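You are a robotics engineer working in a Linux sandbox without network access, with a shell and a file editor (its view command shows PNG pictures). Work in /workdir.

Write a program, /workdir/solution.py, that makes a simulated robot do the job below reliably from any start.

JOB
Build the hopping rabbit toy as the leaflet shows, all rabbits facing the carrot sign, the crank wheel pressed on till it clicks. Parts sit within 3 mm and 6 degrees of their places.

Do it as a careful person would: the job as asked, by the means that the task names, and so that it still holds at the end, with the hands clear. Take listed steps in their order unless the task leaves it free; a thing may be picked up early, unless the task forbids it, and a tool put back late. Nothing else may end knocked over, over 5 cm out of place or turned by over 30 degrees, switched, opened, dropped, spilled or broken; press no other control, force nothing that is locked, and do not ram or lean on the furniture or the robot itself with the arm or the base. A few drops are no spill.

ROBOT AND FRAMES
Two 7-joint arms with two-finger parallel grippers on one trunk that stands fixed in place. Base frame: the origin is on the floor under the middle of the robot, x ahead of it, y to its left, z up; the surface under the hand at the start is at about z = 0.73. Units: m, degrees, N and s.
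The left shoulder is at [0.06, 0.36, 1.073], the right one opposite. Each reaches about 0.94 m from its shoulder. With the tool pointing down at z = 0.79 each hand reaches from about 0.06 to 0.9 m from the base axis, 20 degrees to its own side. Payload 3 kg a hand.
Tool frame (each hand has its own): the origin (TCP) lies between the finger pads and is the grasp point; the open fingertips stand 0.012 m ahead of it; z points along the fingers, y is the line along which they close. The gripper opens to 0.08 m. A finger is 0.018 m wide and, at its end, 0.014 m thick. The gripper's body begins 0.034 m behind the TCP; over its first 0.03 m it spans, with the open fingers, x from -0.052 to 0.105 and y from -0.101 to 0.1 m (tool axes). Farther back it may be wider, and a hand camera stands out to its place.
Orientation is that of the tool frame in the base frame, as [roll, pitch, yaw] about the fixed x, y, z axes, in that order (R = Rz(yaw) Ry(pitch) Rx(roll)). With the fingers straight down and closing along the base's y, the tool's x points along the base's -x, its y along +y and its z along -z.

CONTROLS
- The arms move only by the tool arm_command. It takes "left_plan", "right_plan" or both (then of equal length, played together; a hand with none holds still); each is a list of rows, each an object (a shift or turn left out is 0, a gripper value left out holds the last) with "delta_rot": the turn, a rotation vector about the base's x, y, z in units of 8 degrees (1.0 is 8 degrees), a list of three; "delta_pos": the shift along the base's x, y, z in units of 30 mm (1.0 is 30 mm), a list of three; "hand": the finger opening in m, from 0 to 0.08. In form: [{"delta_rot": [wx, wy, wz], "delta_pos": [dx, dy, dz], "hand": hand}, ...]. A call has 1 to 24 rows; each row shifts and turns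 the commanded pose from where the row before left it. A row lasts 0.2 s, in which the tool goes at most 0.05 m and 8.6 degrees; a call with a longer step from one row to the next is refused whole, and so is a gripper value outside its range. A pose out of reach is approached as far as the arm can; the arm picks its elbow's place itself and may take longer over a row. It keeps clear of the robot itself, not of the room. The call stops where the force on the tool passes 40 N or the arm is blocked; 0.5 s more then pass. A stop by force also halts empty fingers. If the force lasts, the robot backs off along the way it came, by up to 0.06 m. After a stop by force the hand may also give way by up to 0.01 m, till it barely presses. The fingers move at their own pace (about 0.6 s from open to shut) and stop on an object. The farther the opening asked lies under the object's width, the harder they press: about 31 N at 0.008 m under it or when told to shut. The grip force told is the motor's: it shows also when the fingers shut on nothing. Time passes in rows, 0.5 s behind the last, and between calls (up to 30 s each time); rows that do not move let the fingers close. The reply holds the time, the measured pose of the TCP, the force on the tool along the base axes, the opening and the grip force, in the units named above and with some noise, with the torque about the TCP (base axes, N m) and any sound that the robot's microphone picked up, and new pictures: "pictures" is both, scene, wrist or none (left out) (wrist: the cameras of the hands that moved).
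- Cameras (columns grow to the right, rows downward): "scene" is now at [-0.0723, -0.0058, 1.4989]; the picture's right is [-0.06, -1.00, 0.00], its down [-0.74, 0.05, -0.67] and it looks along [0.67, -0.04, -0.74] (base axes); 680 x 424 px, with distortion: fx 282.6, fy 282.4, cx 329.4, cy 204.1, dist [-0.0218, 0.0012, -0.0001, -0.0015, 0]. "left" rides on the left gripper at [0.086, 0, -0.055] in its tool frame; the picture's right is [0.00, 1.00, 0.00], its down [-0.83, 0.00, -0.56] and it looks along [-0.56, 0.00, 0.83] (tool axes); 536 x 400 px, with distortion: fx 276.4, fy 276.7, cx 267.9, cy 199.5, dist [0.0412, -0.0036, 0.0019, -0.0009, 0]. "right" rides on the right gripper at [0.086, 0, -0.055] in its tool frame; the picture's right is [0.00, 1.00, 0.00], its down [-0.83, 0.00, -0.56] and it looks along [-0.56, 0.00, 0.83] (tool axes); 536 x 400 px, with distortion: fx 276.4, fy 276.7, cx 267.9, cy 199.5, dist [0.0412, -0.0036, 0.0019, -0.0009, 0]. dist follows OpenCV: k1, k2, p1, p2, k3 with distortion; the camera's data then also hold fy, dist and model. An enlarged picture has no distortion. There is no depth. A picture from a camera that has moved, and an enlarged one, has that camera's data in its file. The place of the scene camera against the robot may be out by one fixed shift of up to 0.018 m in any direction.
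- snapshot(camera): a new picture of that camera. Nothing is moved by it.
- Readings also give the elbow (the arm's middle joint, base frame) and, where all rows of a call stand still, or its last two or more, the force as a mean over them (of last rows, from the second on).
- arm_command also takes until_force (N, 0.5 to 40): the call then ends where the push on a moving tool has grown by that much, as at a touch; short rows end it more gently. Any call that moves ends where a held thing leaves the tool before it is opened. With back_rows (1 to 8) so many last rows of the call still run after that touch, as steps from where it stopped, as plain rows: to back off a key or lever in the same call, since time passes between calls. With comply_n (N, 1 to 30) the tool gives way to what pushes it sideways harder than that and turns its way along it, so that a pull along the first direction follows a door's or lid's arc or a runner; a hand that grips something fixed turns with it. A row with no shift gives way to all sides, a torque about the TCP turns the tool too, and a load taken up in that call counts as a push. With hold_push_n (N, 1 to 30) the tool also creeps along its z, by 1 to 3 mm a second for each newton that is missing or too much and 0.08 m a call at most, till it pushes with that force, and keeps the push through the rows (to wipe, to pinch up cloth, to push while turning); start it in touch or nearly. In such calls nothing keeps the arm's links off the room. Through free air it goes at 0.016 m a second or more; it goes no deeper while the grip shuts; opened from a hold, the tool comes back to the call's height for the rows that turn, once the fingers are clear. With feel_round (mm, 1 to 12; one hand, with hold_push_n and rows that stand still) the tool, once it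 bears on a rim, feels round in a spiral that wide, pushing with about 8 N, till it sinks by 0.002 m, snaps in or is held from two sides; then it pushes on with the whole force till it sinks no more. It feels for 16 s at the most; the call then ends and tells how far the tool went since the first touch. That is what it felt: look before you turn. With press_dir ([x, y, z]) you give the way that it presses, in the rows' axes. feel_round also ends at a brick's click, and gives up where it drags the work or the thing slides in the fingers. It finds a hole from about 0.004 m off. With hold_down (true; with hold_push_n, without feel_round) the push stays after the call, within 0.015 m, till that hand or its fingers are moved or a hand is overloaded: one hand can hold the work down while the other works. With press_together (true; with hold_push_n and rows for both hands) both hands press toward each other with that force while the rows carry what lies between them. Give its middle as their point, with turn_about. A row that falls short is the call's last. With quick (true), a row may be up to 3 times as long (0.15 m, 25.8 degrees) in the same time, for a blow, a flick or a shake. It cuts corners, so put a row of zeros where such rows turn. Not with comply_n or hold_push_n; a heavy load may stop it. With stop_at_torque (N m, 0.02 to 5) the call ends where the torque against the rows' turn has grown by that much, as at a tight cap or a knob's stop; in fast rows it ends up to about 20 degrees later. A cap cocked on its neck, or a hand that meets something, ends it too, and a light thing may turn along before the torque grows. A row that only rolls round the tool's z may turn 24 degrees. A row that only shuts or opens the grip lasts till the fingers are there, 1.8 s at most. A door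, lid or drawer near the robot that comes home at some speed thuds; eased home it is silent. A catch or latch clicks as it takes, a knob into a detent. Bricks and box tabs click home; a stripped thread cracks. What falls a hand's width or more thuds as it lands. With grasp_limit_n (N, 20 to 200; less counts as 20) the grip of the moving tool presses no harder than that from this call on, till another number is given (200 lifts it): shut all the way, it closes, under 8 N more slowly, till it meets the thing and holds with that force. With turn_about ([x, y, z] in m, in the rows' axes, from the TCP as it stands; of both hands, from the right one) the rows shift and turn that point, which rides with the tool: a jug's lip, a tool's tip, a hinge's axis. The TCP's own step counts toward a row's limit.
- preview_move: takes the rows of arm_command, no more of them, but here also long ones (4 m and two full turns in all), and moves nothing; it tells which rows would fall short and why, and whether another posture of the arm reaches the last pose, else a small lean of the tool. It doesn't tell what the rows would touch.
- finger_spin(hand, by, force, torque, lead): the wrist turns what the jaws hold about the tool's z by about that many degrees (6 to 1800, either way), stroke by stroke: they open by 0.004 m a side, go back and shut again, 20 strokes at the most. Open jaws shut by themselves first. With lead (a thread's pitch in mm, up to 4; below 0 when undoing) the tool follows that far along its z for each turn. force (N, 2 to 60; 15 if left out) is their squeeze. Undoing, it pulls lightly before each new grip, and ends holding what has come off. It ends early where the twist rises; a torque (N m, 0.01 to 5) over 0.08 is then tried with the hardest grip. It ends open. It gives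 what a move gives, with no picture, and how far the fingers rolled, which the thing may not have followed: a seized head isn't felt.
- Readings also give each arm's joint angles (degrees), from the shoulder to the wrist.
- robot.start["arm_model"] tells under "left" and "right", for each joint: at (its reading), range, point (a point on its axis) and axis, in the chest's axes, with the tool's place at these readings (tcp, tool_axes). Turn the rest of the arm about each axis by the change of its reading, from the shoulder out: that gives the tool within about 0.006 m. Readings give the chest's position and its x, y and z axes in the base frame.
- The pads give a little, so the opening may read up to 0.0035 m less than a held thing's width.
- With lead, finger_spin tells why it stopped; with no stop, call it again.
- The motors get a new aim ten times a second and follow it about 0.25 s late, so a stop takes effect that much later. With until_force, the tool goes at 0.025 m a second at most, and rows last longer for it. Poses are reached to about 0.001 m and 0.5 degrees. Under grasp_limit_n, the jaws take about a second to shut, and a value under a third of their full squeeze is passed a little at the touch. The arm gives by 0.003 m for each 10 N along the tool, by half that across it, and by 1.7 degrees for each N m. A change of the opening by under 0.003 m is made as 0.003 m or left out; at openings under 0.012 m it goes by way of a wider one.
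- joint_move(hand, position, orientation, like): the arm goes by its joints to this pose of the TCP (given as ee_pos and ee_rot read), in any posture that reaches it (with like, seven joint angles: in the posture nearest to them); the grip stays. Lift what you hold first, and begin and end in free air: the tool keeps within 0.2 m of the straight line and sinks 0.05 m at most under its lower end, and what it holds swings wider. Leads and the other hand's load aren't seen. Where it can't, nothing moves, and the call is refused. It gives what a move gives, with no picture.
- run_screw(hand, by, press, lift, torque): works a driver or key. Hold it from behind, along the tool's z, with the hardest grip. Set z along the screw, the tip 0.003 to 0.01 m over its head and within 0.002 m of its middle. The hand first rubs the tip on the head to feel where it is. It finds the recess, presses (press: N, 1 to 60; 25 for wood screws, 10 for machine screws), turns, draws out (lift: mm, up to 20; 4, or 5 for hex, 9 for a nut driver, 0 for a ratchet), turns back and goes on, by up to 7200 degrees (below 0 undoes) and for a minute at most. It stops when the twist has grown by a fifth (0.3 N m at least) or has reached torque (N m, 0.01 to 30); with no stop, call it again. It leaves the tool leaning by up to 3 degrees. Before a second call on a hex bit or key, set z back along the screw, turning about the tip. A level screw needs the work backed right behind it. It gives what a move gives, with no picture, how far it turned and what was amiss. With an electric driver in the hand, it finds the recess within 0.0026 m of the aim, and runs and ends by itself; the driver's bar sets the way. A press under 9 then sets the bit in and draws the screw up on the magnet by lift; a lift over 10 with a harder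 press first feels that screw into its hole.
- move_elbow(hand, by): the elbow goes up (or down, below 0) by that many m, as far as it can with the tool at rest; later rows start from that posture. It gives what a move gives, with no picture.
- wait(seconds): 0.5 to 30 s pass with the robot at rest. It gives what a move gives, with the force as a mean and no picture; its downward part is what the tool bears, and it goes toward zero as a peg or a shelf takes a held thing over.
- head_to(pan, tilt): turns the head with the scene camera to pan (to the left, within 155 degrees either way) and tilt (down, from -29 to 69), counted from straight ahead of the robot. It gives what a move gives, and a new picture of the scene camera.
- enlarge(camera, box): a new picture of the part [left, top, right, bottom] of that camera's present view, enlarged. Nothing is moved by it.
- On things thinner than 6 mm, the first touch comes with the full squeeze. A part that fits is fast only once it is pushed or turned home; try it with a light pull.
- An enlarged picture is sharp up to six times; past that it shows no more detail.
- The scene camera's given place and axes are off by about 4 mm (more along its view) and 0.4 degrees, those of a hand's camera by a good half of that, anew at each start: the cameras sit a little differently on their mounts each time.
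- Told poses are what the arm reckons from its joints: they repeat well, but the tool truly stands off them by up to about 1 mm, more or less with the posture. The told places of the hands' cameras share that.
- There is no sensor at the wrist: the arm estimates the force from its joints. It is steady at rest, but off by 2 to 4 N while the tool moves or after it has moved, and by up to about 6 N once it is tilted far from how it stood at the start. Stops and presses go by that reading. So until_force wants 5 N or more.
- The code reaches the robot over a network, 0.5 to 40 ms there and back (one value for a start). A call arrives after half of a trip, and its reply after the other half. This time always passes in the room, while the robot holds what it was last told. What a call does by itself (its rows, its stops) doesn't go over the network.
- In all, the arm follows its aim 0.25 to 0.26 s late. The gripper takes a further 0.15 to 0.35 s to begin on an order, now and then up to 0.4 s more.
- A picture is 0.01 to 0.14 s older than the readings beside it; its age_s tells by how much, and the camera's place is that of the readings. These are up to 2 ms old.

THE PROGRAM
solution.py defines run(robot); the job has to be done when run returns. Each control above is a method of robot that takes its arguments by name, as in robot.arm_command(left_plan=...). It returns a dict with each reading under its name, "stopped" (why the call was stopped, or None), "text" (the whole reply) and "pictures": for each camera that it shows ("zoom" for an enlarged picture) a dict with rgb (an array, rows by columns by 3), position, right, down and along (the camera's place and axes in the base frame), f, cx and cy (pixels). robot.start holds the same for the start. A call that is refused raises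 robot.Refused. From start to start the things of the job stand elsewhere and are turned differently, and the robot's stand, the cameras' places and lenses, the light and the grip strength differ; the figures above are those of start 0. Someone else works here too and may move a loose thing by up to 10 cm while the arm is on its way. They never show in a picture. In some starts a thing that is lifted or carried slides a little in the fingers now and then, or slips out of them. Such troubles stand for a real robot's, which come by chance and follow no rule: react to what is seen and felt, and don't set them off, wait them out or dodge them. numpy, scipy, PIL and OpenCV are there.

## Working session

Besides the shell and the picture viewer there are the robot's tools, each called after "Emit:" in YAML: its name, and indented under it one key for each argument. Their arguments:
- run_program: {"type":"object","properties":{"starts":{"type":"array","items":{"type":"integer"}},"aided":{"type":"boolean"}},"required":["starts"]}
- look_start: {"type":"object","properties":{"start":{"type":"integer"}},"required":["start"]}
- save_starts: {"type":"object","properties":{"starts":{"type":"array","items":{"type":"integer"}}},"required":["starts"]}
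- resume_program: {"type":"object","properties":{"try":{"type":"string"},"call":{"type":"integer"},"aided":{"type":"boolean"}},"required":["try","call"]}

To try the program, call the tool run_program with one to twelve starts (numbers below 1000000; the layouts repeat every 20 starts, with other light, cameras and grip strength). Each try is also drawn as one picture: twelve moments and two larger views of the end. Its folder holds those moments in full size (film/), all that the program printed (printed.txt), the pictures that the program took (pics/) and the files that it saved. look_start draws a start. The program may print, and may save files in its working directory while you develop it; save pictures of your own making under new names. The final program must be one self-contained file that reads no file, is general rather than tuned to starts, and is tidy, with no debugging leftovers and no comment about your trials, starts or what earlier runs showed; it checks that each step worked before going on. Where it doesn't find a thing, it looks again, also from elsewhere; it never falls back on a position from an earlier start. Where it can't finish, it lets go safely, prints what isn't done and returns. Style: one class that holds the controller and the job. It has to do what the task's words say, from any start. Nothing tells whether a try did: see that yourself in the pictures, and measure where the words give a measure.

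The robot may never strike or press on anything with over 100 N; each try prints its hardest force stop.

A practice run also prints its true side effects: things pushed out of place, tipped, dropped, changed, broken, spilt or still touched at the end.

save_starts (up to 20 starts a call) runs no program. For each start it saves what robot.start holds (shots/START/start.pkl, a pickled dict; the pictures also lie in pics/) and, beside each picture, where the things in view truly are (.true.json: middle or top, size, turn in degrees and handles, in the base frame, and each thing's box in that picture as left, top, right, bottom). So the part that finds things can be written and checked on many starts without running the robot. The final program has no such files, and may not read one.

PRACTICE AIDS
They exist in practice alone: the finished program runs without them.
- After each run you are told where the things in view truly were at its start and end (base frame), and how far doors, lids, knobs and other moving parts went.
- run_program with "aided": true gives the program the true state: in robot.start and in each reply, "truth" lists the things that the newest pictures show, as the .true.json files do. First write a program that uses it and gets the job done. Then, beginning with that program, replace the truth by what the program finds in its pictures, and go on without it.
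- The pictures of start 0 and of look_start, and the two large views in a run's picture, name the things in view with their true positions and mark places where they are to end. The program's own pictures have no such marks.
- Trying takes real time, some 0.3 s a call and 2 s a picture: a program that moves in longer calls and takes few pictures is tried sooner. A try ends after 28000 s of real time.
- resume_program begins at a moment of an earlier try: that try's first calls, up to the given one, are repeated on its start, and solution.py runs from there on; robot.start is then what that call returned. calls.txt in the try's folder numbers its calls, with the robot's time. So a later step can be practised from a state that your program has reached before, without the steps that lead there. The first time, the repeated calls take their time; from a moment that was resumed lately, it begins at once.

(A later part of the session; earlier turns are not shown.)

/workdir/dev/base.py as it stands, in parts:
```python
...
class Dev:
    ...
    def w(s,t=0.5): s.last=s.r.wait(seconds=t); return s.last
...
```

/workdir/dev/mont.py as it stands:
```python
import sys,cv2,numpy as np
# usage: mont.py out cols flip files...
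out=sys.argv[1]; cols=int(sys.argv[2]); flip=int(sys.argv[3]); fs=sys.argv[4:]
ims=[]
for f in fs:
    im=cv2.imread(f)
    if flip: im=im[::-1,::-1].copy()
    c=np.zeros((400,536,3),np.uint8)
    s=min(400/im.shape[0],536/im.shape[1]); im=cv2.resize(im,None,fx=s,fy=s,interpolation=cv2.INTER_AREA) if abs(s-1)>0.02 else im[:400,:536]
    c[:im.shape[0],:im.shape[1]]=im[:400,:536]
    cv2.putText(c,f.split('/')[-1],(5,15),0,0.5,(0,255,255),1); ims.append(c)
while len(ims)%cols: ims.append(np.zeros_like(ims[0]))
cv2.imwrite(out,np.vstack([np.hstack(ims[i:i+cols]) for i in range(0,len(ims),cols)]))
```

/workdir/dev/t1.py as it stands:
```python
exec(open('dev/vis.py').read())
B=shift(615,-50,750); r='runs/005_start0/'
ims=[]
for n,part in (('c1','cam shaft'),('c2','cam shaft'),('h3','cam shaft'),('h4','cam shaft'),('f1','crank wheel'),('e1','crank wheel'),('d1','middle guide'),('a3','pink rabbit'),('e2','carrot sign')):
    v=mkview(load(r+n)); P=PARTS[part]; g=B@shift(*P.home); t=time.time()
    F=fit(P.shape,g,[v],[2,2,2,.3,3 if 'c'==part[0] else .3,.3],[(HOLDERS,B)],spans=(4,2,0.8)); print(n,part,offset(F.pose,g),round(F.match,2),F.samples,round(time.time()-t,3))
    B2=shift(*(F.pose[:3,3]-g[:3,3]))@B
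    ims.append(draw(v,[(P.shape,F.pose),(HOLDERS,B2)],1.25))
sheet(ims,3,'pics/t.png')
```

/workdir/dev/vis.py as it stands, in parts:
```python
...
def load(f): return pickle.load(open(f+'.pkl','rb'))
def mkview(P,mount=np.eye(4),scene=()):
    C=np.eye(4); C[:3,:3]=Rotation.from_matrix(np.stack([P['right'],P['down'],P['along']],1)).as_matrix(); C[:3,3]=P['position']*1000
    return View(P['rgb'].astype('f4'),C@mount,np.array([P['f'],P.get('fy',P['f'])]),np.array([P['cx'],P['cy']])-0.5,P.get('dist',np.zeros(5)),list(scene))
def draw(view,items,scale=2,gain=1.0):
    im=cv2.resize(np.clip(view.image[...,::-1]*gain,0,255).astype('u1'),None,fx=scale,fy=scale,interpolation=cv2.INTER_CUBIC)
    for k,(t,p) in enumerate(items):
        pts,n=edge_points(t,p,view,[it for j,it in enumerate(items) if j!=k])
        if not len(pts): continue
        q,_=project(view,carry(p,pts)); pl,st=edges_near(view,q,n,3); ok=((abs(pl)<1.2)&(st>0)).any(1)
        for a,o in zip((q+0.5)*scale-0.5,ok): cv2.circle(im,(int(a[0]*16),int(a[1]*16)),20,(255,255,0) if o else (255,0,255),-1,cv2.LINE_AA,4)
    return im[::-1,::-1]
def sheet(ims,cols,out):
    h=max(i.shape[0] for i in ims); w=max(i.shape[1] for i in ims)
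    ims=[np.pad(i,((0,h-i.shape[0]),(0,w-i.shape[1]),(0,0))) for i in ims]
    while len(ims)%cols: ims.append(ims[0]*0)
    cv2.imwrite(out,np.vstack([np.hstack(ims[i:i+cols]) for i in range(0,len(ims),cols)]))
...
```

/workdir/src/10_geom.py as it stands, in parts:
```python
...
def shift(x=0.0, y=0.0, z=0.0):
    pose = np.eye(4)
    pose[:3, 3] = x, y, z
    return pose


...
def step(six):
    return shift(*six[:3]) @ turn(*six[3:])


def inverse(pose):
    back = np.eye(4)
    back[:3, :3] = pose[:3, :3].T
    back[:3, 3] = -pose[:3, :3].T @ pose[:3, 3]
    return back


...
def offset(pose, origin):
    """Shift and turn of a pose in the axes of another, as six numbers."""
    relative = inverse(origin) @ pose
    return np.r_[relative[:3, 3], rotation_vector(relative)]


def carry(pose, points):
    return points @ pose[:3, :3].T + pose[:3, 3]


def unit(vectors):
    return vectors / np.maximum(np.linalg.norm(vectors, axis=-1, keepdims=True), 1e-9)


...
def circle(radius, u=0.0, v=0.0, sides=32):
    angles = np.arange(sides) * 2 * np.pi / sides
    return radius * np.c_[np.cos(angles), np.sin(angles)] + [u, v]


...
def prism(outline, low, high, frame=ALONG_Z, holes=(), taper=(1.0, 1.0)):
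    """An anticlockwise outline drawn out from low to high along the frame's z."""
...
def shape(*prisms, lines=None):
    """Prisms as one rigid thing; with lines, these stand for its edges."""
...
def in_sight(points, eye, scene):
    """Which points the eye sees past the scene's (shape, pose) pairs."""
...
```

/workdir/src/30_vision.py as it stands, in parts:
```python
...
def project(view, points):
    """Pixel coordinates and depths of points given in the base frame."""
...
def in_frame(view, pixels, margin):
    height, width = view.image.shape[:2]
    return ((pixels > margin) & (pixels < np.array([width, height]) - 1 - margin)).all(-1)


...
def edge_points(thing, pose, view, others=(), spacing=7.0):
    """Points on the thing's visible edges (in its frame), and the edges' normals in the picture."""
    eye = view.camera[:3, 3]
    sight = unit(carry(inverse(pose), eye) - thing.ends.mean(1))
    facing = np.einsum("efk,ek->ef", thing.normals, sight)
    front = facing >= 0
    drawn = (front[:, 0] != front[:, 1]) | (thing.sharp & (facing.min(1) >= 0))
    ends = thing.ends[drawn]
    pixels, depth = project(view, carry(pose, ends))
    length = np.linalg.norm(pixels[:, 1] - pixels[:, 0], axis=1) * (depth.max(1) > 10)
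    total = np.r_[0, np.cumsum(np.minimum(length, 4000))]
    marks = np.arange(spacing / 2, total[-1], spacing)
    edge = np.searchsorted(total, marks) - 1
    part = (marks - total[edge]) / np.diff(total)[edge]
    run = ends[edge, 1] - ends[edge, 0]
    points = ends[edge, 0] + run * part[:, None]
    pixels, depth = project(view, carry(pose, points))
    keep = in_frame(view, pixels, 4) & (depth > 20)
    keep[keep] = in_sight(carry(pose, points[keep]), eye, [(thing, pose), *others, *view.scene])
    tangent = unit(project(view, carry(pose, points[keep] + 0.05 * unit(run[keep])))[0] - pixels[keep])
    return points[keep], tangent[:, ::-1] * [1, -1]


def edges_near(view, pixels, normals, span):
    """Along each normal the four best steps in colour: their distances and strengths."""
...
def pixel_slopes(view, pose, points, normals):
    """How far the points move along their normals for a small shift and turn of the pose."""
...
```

View /workdir/pics/leaf.png

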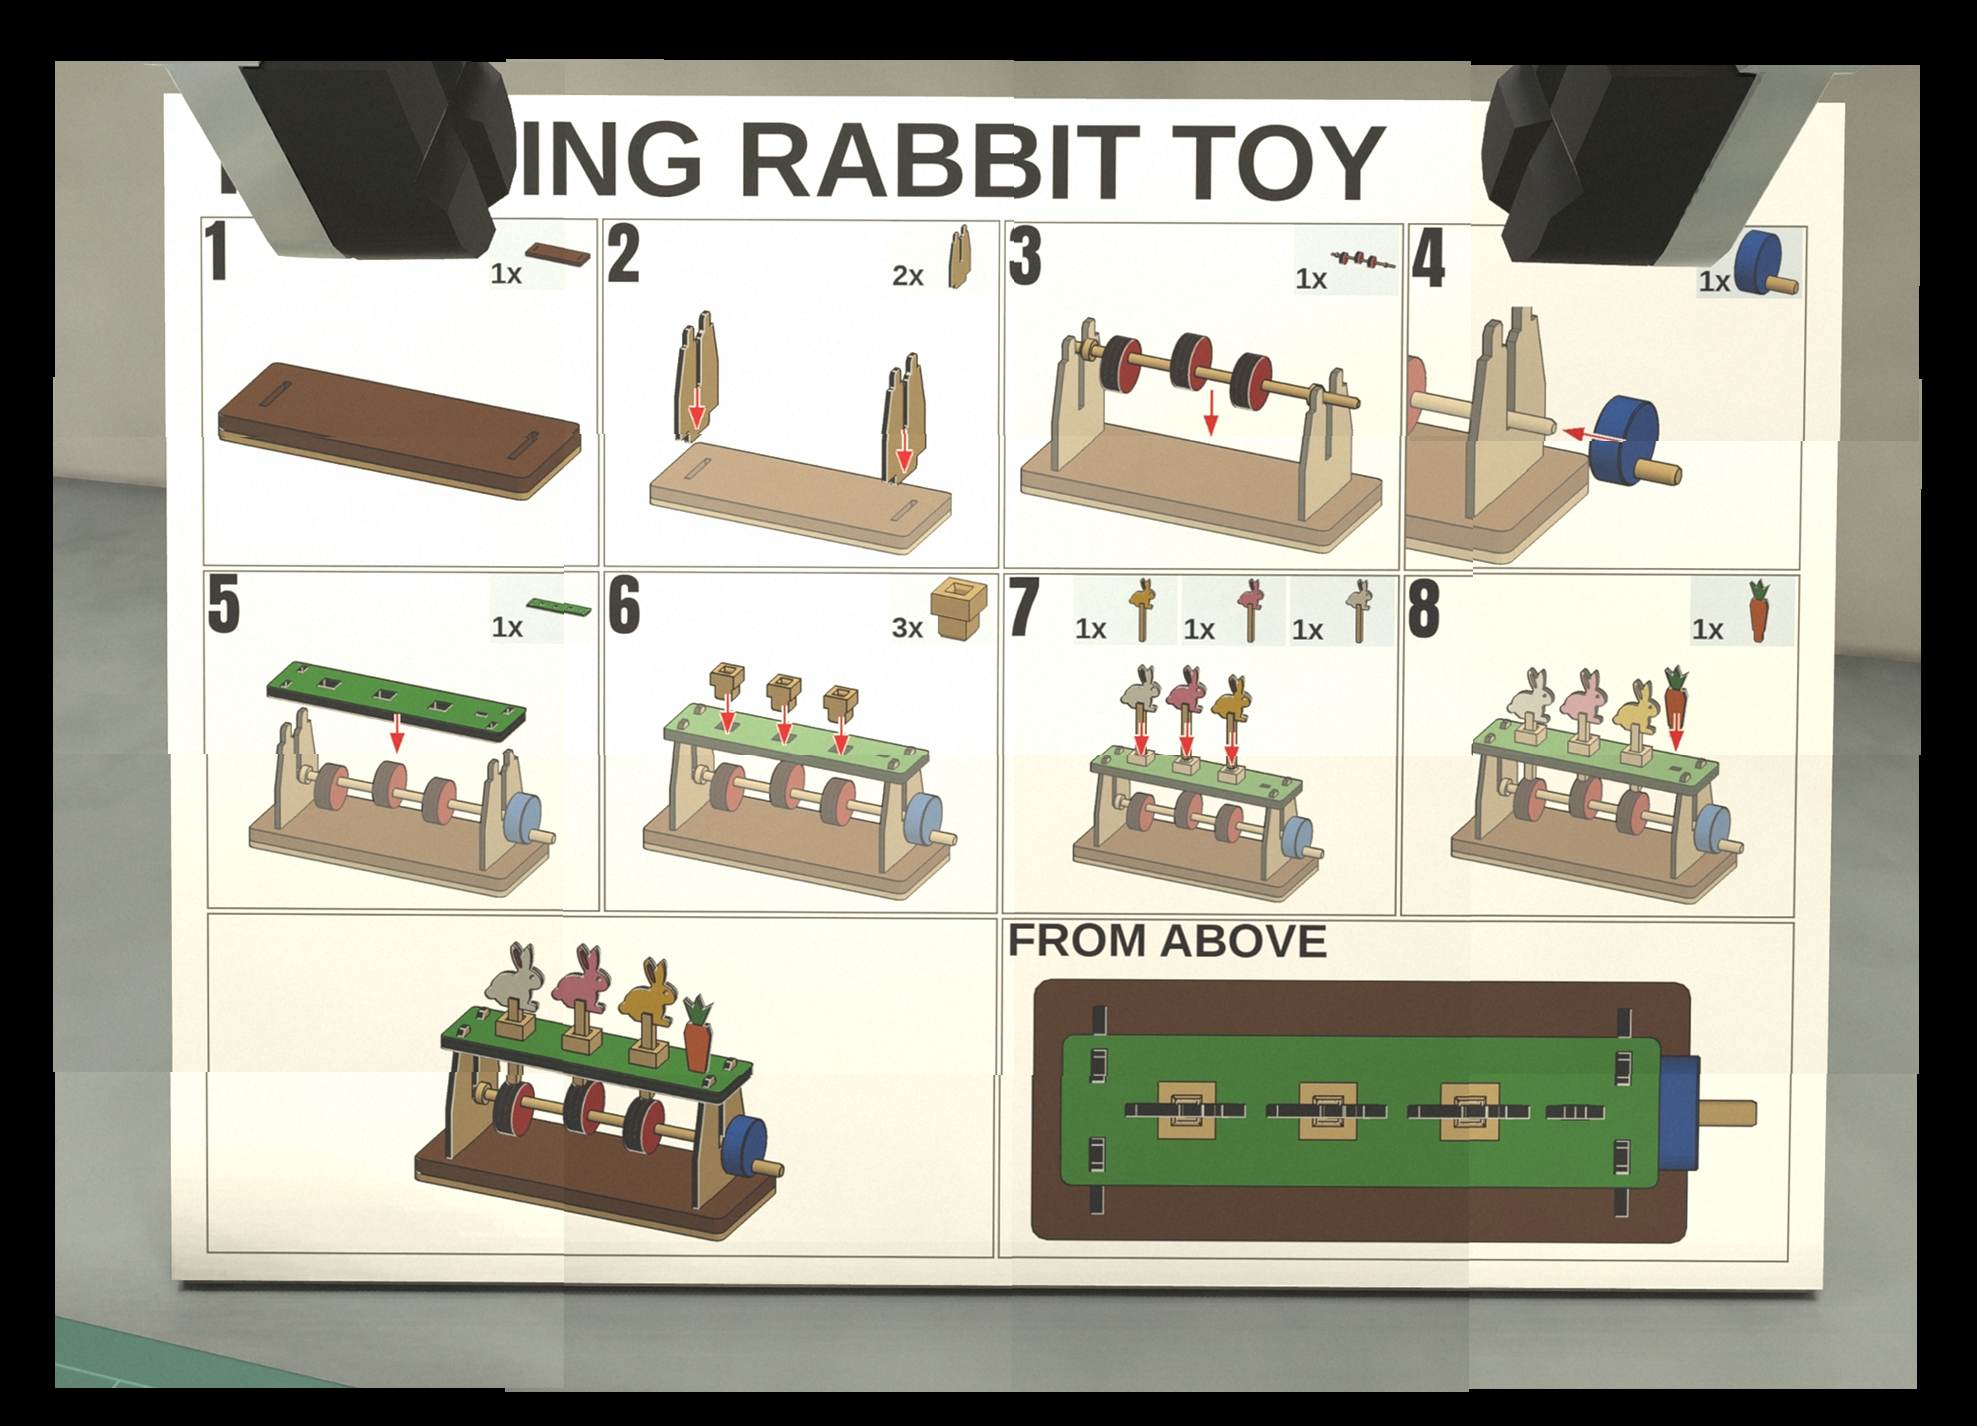

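View /workdir/start0/pics/000_scene.png

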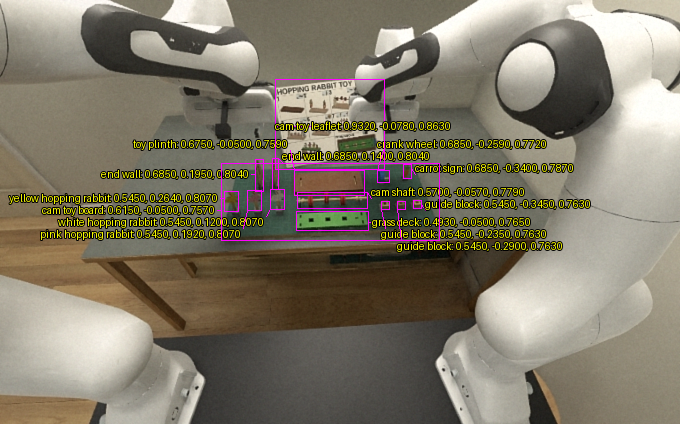

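```bash
cd /workdir && nproc && free -g && ls runs/005_start0 runs/011_start3 runs/009_start0 runs/008_start0 && cat dev/e8.py && cat shots/0/pics/*scene.true.json | head -c 3500
```

```text
2
               total        used        free      shared  buff/cache   available
Mem:               3           0           3           0           0           3
Swap:              0           0           0
runs/005_start0:
a0.pkl
a0.png
a1.pkl
a1.png
a2.pkl
a2.png
a3.pkl
a3.png
b0.pkl
b0.png
b1.pkl
b1.png
b2.pkl
b2.png
b3.pkl
b3.png
c0.pkl
c0.png
c1.pkl
c1.png
c2.pkl
c2.png
c3.pkl
c3.png
c4.pkl
c4.png
calls.txt
d0.pkl
d0.png
d1.pkl
d1.png
e0.pkl
e0.png
e1.pkl
e1.png
e2.pkl
e2.png
f0.pkl
f0.png
f1.pkl
f1.png
film
film.png
g0.pkl
g0.png
g1.pkl
g1.png
g2.pkl
g2.png
g3.pkl
g3.png
h0.pkl
h0.png
h1.pkl
h1.png
h2.pkl
h2.png
h3.pkl
h3.png
h4.pkl
h4.png
pics
printed.txt
solution.py

runs/008_start0:
calls.txt
film
film.png
pics
printed.txt
solution.py
wa.pkl
wa.png
wb.pkl
wb.png
wc.pkl
wc.png
wd.pkl
wd.png
we.pkl
we.png
wf.pkl
wf.png
wg.pkl
wg.png
ws.pkl
ws.png

runs/009_start0:
calls.txt
carrot_a.pkl
carrot_a.png
carrot_az.pkl
carrot_az.png
carrot_b.pkl
carrot_b.png
carrot_bz.pkl
carrot_bz.png
carrot_own.pkl
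carrot_own.png
carrot_ownz.pkl
carrot_ownz.png
film
film.png
guide_a.pkl
guide_a.png
guide_az.pkl
guide_az.png
guide_b.pkl
guide_b.png
guide_bz.pkl
guide_bz.png
guide_own.pkl
guide_own.png
guide_ownz.pkl
guide_ownz.png
pics
printed.txt
rab_a.pkl
rab_a.png
rab_az.pkl
rab_az.png
rab_b.pkl
rab_b.png
rab_bz.pkl
rab_bz.png
rab_bz2.pkl
rab_bz2.png
rab_own.pkl
rab_own.png
rab_ownz.pkl
rab_ownz.png
solution.py

runs/011_start3:
calls.txt
film
film.png
info.pkl
leaf.pkl
leaf.png
left_o1.pkl
left_o1.png
left_o2.pkl
left_o2.png
left_open.pkl
left_open.png
left_s1.pkl
left_s1.png
left_shut.pkl
left_shut.png
pics
printed.txt
right_o1.pkl
right_o1.png
right_o2.pkl
right_o2.png
right_open.pkl
right_open.png
right_s1.pkl
right_s1.png
right_shut.pkl
right_shut.png
scene.pkl
scene.png
solution.py
def run(robot):
    d=Dev(robot)
    B=np.array([t for t in robot.start['truth'] if t['name']=='cam toy board'][0]['centre']); B[2]=0
    def P(x,y,z): return B+[x,y,z]
    def both(pl,pr,hand=None):
        a=np.array(pl)-d.pose('left')[0]; b=np.array(pr)-d.pose('right')[0]
        n=int(max(np.linalg.norm(a),np.linalg.norm(b))/0.045)+1
        e={} if hand is None else {'hand':hand}
        d.last=robot.arm_command(left_plan=[{'delta_pos':list(a/n/0.03),**e}]*n+[{}]*2,right_plan=[{'delta_pos':list(b/n/0.03),**e}]*n+[{}]*2)
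    both([0.42,0.48,1.05],[0.42,-0.48,1.05])
    d.snap('scene','scene')
    d.zoom('scene',[260,60,420,200],'leaf')
    both(P(-0.05,0.2,0.97),P(-0.05,-0.2,0.97))
    for h in ('left','right'):
        d.snap(h,h+'_open'); d.zoom(h,[70,270,190,360],h+'_o1'); d.zoom(h,[346,270,466,360],h+'_o2')
    print(d.last['left_finger_gap'],d.last['right_finger_gap'])
    d.last=robot.arm_command(left_plan=[{'hand':0.0}],right_plan=[{'hand':0.0}]); d.w()
    print(d.last['left_finger_gap'],d.last['right_finger_gap'])
    for h in ('left','right'):
        d.snap(h,h+'_shut'); d.zoom(h,[200,270,336,370],h+'_s1')
    pickle.dump(dict(B=B,last={k:v for k,v in d.last.items() if k!='pictures'}),open('info.pkl','wb'))
{"time_s": 0.0, "things": [{"name": "end wall", "centre": [0.685, 0.14, 0.804], "size": [0.005, 0.08, 0.108], "yaw": -90.0, "tilt": 0, "foot_top_z": [0.75, 0.858], "box": [272, 158, 278, 189]}, {"name": "end wall", "centre": [0.685, 0.195, 0.804], "size": [0.005, 0.08, 0.108], "yaw": -90.0, "tilt": 0, "foot_top_z": [0.75, 0.858], "box": [255, 159, 263, 191]}, {"name": "cam shaft", "centre": [0.57, -0.057, 0.779], "size": [0.05, 0.052, 0.238], "yaw": -146.0, "tilt": 90, "foot_top_z": [0.754, 0.804], "box": [297, 192, 367, 208]}, {"name": "grass deck", "centre": [0.493, -0.05, 0.765], "size": [0.228, 0.058, 0.01], "yaw": -90.0, "tilt": 0, "foot_top_z": [0.76, 0.77], "box": [296, 211, 368, 230]}, {"name": "guide block", "centre": [0.545, -0.235, 0.763], "size": [0.022, 0.022, 0.026], "yaw": -90.0, "tilt": 0, "foot_top_z": [0.75, 0.776], "box": [381, 201, 389, 209]}, {"name": "white hopping rabbit", "centre": [0.545, 0.12, 0.807], "size": [0.045, 0.008, 0.114], "yaw": -90.0, "tilt": 0, "foot_top_z": [0.75, 0.864], "box": [270, 189, 284, 209]}, {"name": "guide block", "centre":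 [0.545, -0.29, 0.763], "size": [0.022, 0.022, 0.026], "yaw": -90.0, "tilt": 0, "foot_top_z": [0.75, 0.776], "box": [397, 201, 405, 209]}, {"name": "pink hopping rabbit", "centre": [0.545, 0.192, 0.807], "size": [0.045, 0.008, 0.114], "yaw": -90.0, "tilt": 0, "foot_top_z": [0.75, 0.864], "box": [247, 190, 261, 210]}, {"name": "guide block", "centre": [0.545, -0.345, 0.763], "size": [0.022, 0.022, 0.026], "yaw": -90.0, "tilt": 0, "foot_top_z": [0.75, 0.776], "box": [413, 200, 421, 208]}, {"name": "yellow hopping rabbit", "centre": [0.545, 0.264, 0.807], "size": [0.045, 0.008, 0.114], "yaw": -90.0, "tilt": 0, "foot_top_z": [0.75, 0.864], "box": [224, 191, 238, 211]}, {"name": "carrot sign", "centre": [0.685, -0.34, 0.787], "size": [0.022, 0.005, 0.074], "yaw": -90.0, "tilt": 0, "foot_top_z": [0.75, 0.824], "box": [403, 164, 411, 178]}, {"name": "crank wheel", "centre": [0.685, -0.259, 0.772], "size": [0.043, 0.043, 0.039], "yaw": 163.0, "tilt": 90, "foot_top_z": [0.75, 0.793], "box": [377, 170, 389, 182]}, {"name": "toy plinth", "centre": [0.675, -0.05, 0.759], "size": [0.25, 0.1, 0.018], "yaw": -90.0, "tilt": 0, "foot_top_z": [0.75, 0.768], "box": [294, 170, 364, 195]}, {"name": "cam toy board", "centre": [0.615, -0.05, 0.757], "size": [0.7, 0.32, 0.054], "yaw": -90.0, "tilt": 0, "foot_top_z": [0.73, 0.784], "box": [221, 163, 439, 240]}, {"name": "cam toy leaflet", "centre": [0.932, -0.078, 0.863], "size": [0.42, 0.193, 0.265], "yaw": -78.0, "tilt": 0, "foot_top_z": [0.73, 0.995], "box": [275, 79, 384, 169]}]}
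```

```bash
cd /workdir && python dev/mont.py pics/t.png 3 1 runs/011_start3/left_{open,o1,o2,shut,s1}.png runs/011_start47/right_{s1,open,o1,o2}.png && python dev/t1.py && cp pics/t.png pics/t2.png && python dev/mont.py pics/t.png 3 1 runs/011_start3/left_{open,o1,o2,shut,s1}.png runs/011_start47/right_{s1,open,o1,o2}.png
```

```text
c1 cam shaft [-0.52  0.5   0.65  0.17 -1.22  0.03] 0.64 228 0.032
c2 cam shaft [ 0.23  0.19 -0.24  0.18 -1.73  0.14] 0.75 203 0.029
h3 cam shaft [-0.54  0.6  -0.22  0.11  0.8  -0.06] 0.72 233 0.024
h4 cam shaft [-0.4   0.69 -0.54  0.3   0.27 -0.09] 0.84 238 0.025
f1 crank wheel [-0.49  4.79  2.85  0.16 -0.05 -0.08] 0.63 465 0.057
e1 crank wheel [-1.46 -0.46  0.36 -0.06  2.17 -0.03] 0.44 405 0.052
d1 middle guide [-1.16  1.19  0.59  0.07  0.12 -0.11] 0.99 189 0.027
a3 pink rabbit [ 0.51  1.65  2.68 -0.01  0.06 -0.03] 0.66 312 0.034
e2 carrot sign [ 0.51  1.01 -0.97 -0.04 -0.34 -0.03] 0.91 153 0.018
```

View /workdir/pics/t.png

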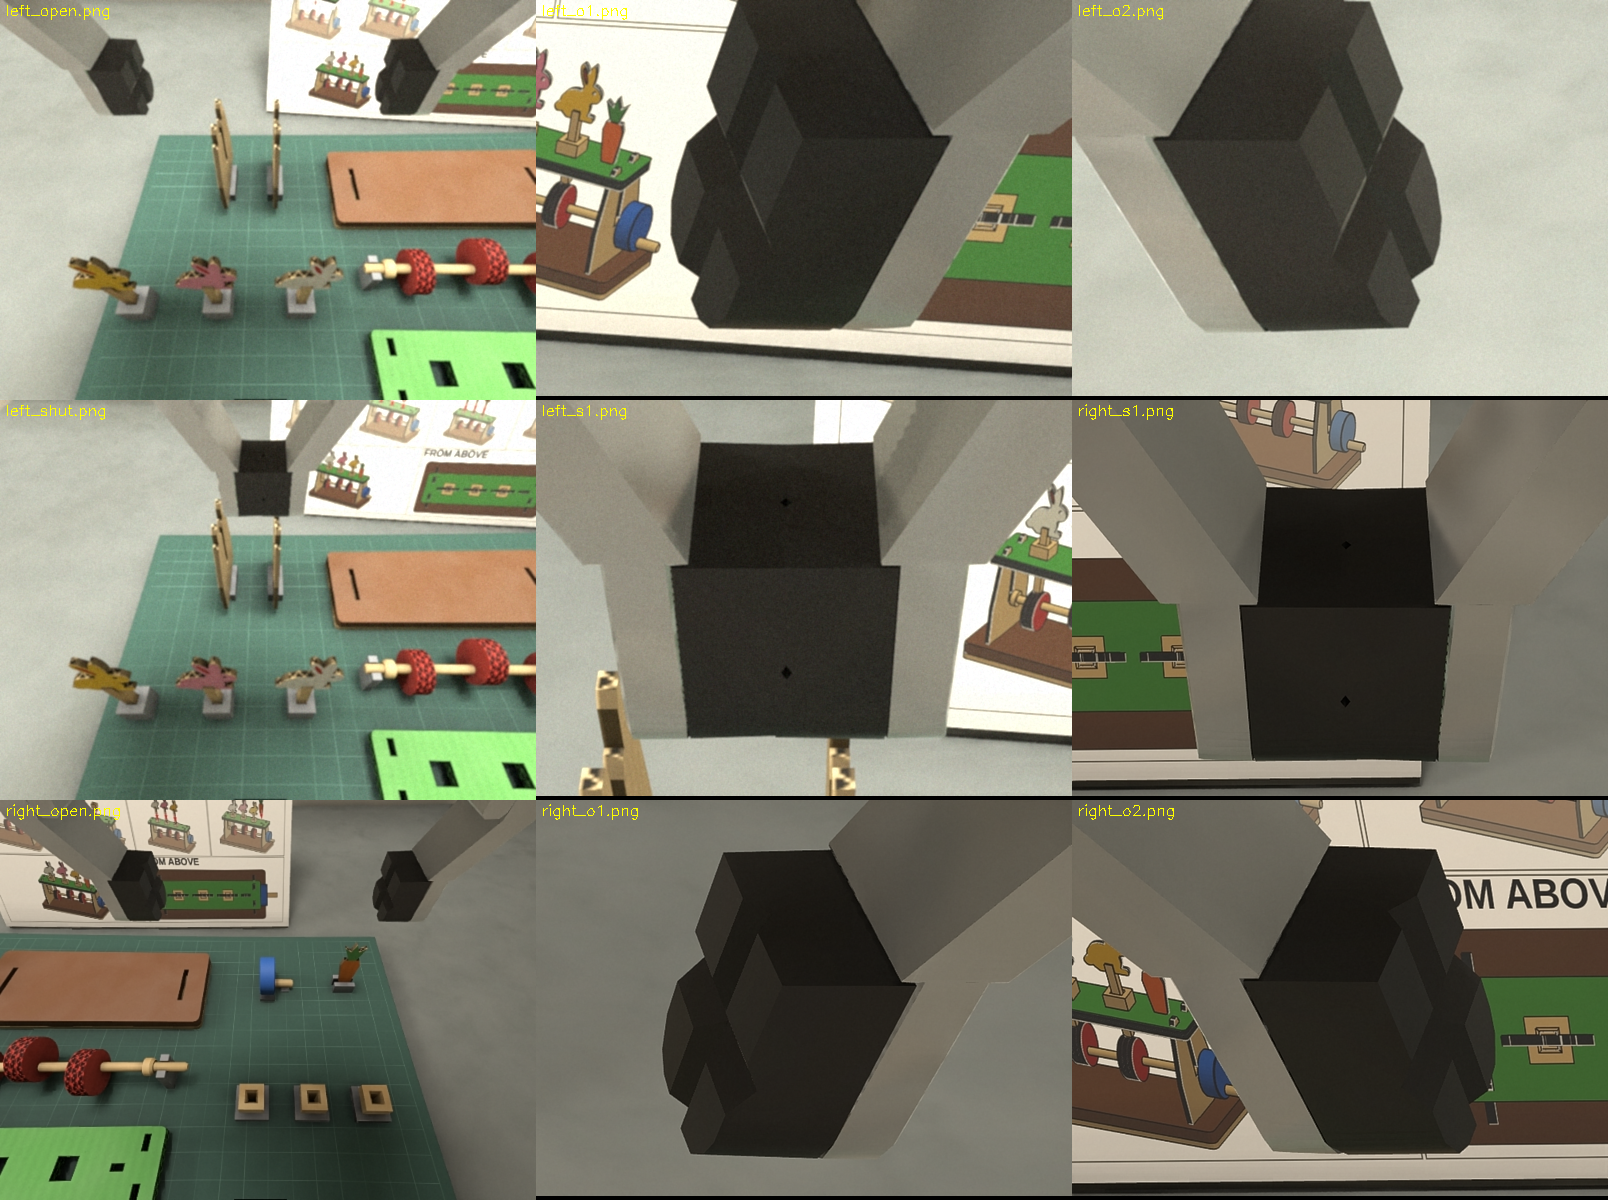

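View /workdir/pics/t2.png

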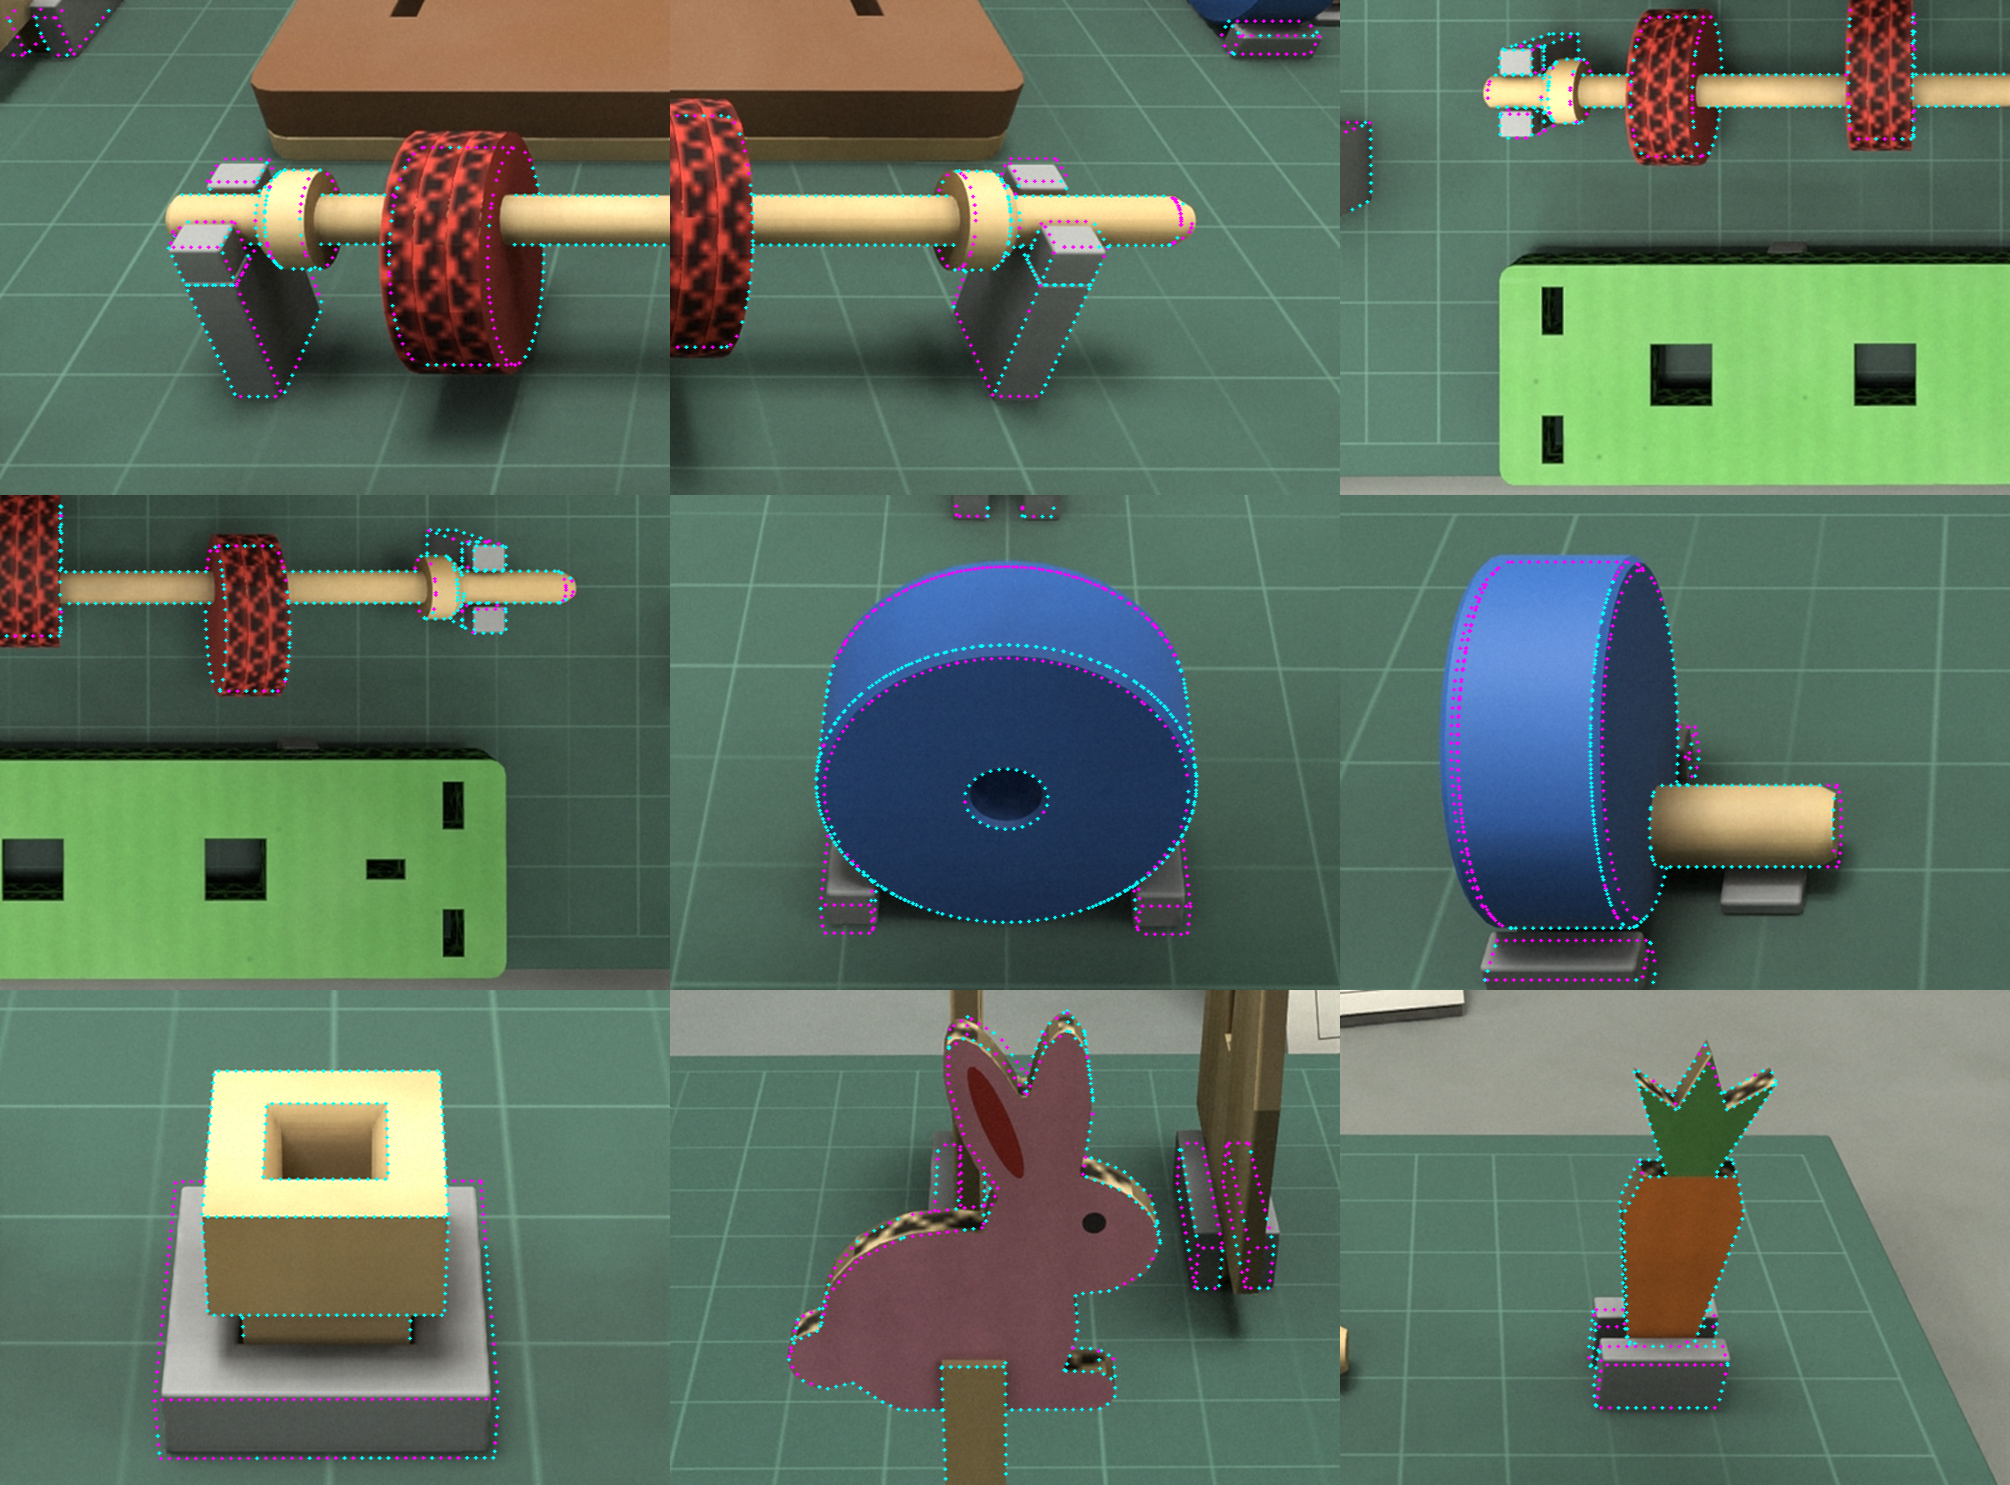

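```bash
cd /workdir && cat > dev/pfit.py <<'EOF'
exec(open('dev/vis.py').read())
def epts(thing,pose,view,others,spacing=4.0):
    eye = view.camera[:3, 3]
    sight = unit(carry(inverse(pose), eye) - thing.ends.mean(1))
    facing = np.einsum("efk,ek->ef", thing.normals, sight); front = facing >= 0
    drawn = np.nonzero((front[:, 0] != front[:, 1]) | (thing.sharp & (facing.min(1) >= 0)))[0]
    ends = thing.ends[drawn]
    pixels, depth = project(view, carry(pose, ends))
    length = np.linalg.norm(pixels[:, 1] - pixels[:, 0], axis=1) * (depth.max(1) > 10)
    total = np.r_[0, np.cumsum(np.minimum(length, 4000))]
    marks = np.arange(spacing / 2, total[-1], spacing)
    edge = np.searchsorted(total, marks) - 1
    part = (marks - total[edge]) / np.diff(total)[edge]
    run = ends[edge, 1] - ends[edge, 0]
    points = ends[edge, 0] + run * part[:, None]
    pixels, depth = project(view, carry(pose, points))
    keep = in_frame(view, pixels, 4) & (depth > 20)
    keep[keep] = in_sight(carry(pose, points[keep]), eye, [(thing, pose), *others, *view.scene])
    tangent = unit(project(view, carry(pose, points[keep] + 0.05 * unit(run[keep])))[0] - pixels[keep])
    return points[keep], tangent[:, ::-1] * [1, -1], drawn[edge[keep]], part[keep]
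def pfit(make,p0,sig,groups,spans=(3,2,1.2,0.8,0.5,0.5),verbose=True):
    """make(p,tag)->shape ; groups: list of dict(pose, spread, views=[(view,tag)], others)"""
    names=list(p0); p=np.array([p0[k] for k in names],float); pp=p.copy(); s=np.array([sig.get(k,2.0) for k in names]); n=len(p)
    for g in groups: g['prior']=g['pose'].copy()
    N=n+6*len(groups)
    for span in spans:
        J=[];PL=[];ST=[];RE=[]; cache={}
        for gi,g in enumerate(groups):
            for view,tag in g['views']:
                if tag not in cache:
                    th=make(dict(zip(names,p)),tag); cache[tag]=th,[(make(dict(zip(names,p+0.01*np.eye(n)[k])),tag).ends-th.ends)/0.01 for k in range(n)]
                th,D=cache[tag]
                pts,nor,e,part=epts(th,g['pose'],view,g.get('others',()))
                if not len(pts): continue
                pix,dep=project(view,carry(g['pose'],pts)); reach=float(np.clip(span*view.focal[0]/np.median(dep),2,40))
                pl,st=edges_near(view,pix,nor,reach); sl=pixel_slopes(view,g['pose'],pts,nor)
                j=np.zeros((len(pts),N)); j[:,n+6*gi:n+6*gi+6]=sl
                for k in range(n): j[:,k]=((D[k][e,0]*(1-part[:,None])+D[k][e,1]*part[:,None])*sl[:,:3]).sum(1)
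                J.append(j);PL.append(pl);ST.append(st);RE.append(np.full(len(pts),reach))
        J,PL,ST,RE=map(np.concatenate,(J,PL,ST,RE)); trust=ST/(ST+6)
        K=np.diag(np.r_[s,np.concatenate([g['spread'] for g in groups])]**-2.0)
        away=np.r_[p-pp,np.concatenate([offset(g['pose'],g['prior']) for g in groups])]; ch=np.zeros(N)
        for share in np.geomspace(0.8,0.15,12):
            sc=np.maximum(RE*share,0.6)[:,None]; miss=PL-(J@ch)[:,None]; w=trust/(1+(miss/sc)**2)**2; c=np.arange(len(miss)),w.argmax(1)
            W=J.T*w[c]/(sc[:,0]**2); H=W@J+K; ch=np.linalg.solve(H,W@PL[c]-K@away)
        p+=ch[:n]
        for gi,g in enumerate(groups): g['pose']=g['pose']@step(ch[n+6*gi:n+6*gi+6])
    miss=abs(PL-(J@ch)[:,None]); sd=np.sqrt(np.diag(np.linalg.inv(H)))
    if verbose:
        print('match',((miss<1.2)&(ST>0)).any(1).mean().round(3),len(miss)); print({k:(round(float(v),2),round(float(e),2)) for k,v,e in zip(names,p,sd)})
        for g in groups: print('  ',offset(g['pose'],g['prior']))
    return dict(zip(names,p))
EOF
cat > dev/m1.py <<'EOF'
exec(open('dev/pfit.py').read())
B=shift(615,-50,750); r='runs/005_start0/'
def shaft(p,tag):
    return shape(prism(circle(p['r']),p['e0']+p['c0'],p['e1']-p['c1'],ALONG_Y),prism(circle(p['r']),p['e0'],p['e0']+p['c0'],ALONG_Y,taper=(p['t0'],1)),prism(circle(p['r']),p['e1']-p['c1'],p['e1'],ALONG_Y,taper=(1,p['t1'])),
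    prism(circle(p['R']),p['a'],p['b'],ALONG_Y),prism(circle(p['R']),p['b'],p['c'],ALONG_Y,taper=(1,p['t'])),
    prism(circle(p['R']),-p['b'],-p['a'],ALONG_Y),prism(circle(p['R']),-p['c'],-p['b'],ALONG_Y,taper=(p['t'],1)),
    *[prism(circle(p['cr'],-p['x%d'%i],p['z%d'%i]),p['y%d'%i]-p['w']/2,p['y%d'%i]+p['w']/2,ALONG_Y) for i in range(3)])
p0=dict(r=4,e0=-126,e1=112,c0=2.5,c1=1,t0=.68,t1=.75,R=8,a=90,b=95,c=97,t=.75,cr=20,w=16,x0=0,z0=-7,y0=66,x1=6,z1=3.5,y1=12,x2=-6,z2=3.5,y2=-42)
G=[dict(pose=B@shift(-45,0,30),spread=np.array([2,2,2,.3,.1,.3]),views=[(mkview(load(r+n)),0)],others=[(HOLDERS,B)]) for n in ('c0','c1','c2','c3','c4','h3','h4')]
p=pfit(shaft,p0,dict(e0=.05,e1=.05,t0=.1,t1=.1,t=.1,r=.2),G)
ims=[draw(g['views'][0][0],[(shaft(p,0),g['pose'])],1.25) for g in G[:6]]
def crank(p,tag):
    R=p['R'];T=p['T'];c=p['c']
    return shape(prism(circle(R,sides=48),-T+c,-c,ALONG_Y),prism(circle(R,sides=48),-c,0,ALONG_Y,holes=[circle(p['h'])],taper=(1,p['t'])),prism(circle(R,sides=48),-T,-T+c,ALONG_Y,taper=(p['t'],1)),prism(circle(p['hr'],0,p['hz']),-p['L']+1,-T,ALONG_Y))
G=[dict(pose=B@shift(70,-190,22),spread=np.array([2,3,2,.3,3,.3]),views=[(mkview(load(r+n)),0)],others=[(HOLDERS,B)]) for n in ('e0','e1','f0','f1')]
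p=pfit(crank,dict(R=22,T=16.5,c=1,h=5,t=.955,hr=5,hz=-13,L=39),dict(t=.02,R=.5),G,spans=(5,3,2,1.2,.8,.5,.5))
ims+=[draw(g['views'][0][0],[(crank(p,0),g['pose'])],1.25) for g in G[1:]]
sheet(ims,3,'pics/t.png')
EOF
time python dev/m1.py
```

```text
match 0.932 1964
{'r': (4.03, 0.01), 'e0': (-126.0, 0.05), 'e1': (112.0, 0.05), 'c0': (0.79, 0.17), 'c1': (0.56, 0.15), 't0': (0.69, 0.08), 't1': (0.75, 0.07), 'R': (8.0, 0.02), 'a': (87.99, 0.12), 'b': (94.11, 0.12), 'c': (96.37, 0.14), 't': (0.76, 0.01), 'cr': (20.01, 0.03), 'w': (15.01, 0.03), 'x0': (-0.03, 0.04), 'z0': (-7.02, 0.05), 'y0': (66.09, 0.09), 'x1': (6.11, 0.07), 'z1': (3.54, 0.23), 'y1': (12.14, 0.08), 'x2': (-6.11, 0.05), 'z2': (3.57, 0.06), 'y2': (-41.94, 0.08)}
   [-0.18  0.79  0.42  0.27 -0.01  0.19]
   [-0.37  0.98  0.54  0.13 -0.    0.01]
   [-0.69  0.71  0.71  0.11 -0.   -0.09]
   [0. 0. 0. 0. 0. 0.]
   [0. 0. 0. 0. 0. 0.]
   [-0.53  0.96 -0.16  0.06  0.   -0.06]
   [-0.35  0.76 -0.23 -0.18  0.    0.  ]
match 0.83 1936
{'R': (21.18, 0.11), 'T': (17.11, 0.09), 'c': (-0.0, 0.01), 'h': (3.61, 0.05), 't': (1.0, 0.0), 'hr': (5.06, 0.03), 'hz': (-13.95, 0.12), 'L': (40.29, 0.21)}
   [ 1.33  1.71 -2.52 -0.06  1.11 -0.18]
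   [ 0.    1.1  -0.92  0.05  0.48 -0.11]
   [-0.42  2.97  0.79 -0.28  0.26 -0.01]
   [-0.5   2.81  0.54 -0.44  0.94 -0.18]
real	0m3.249s
user	0m4.474s
sys	0m0.149s
```

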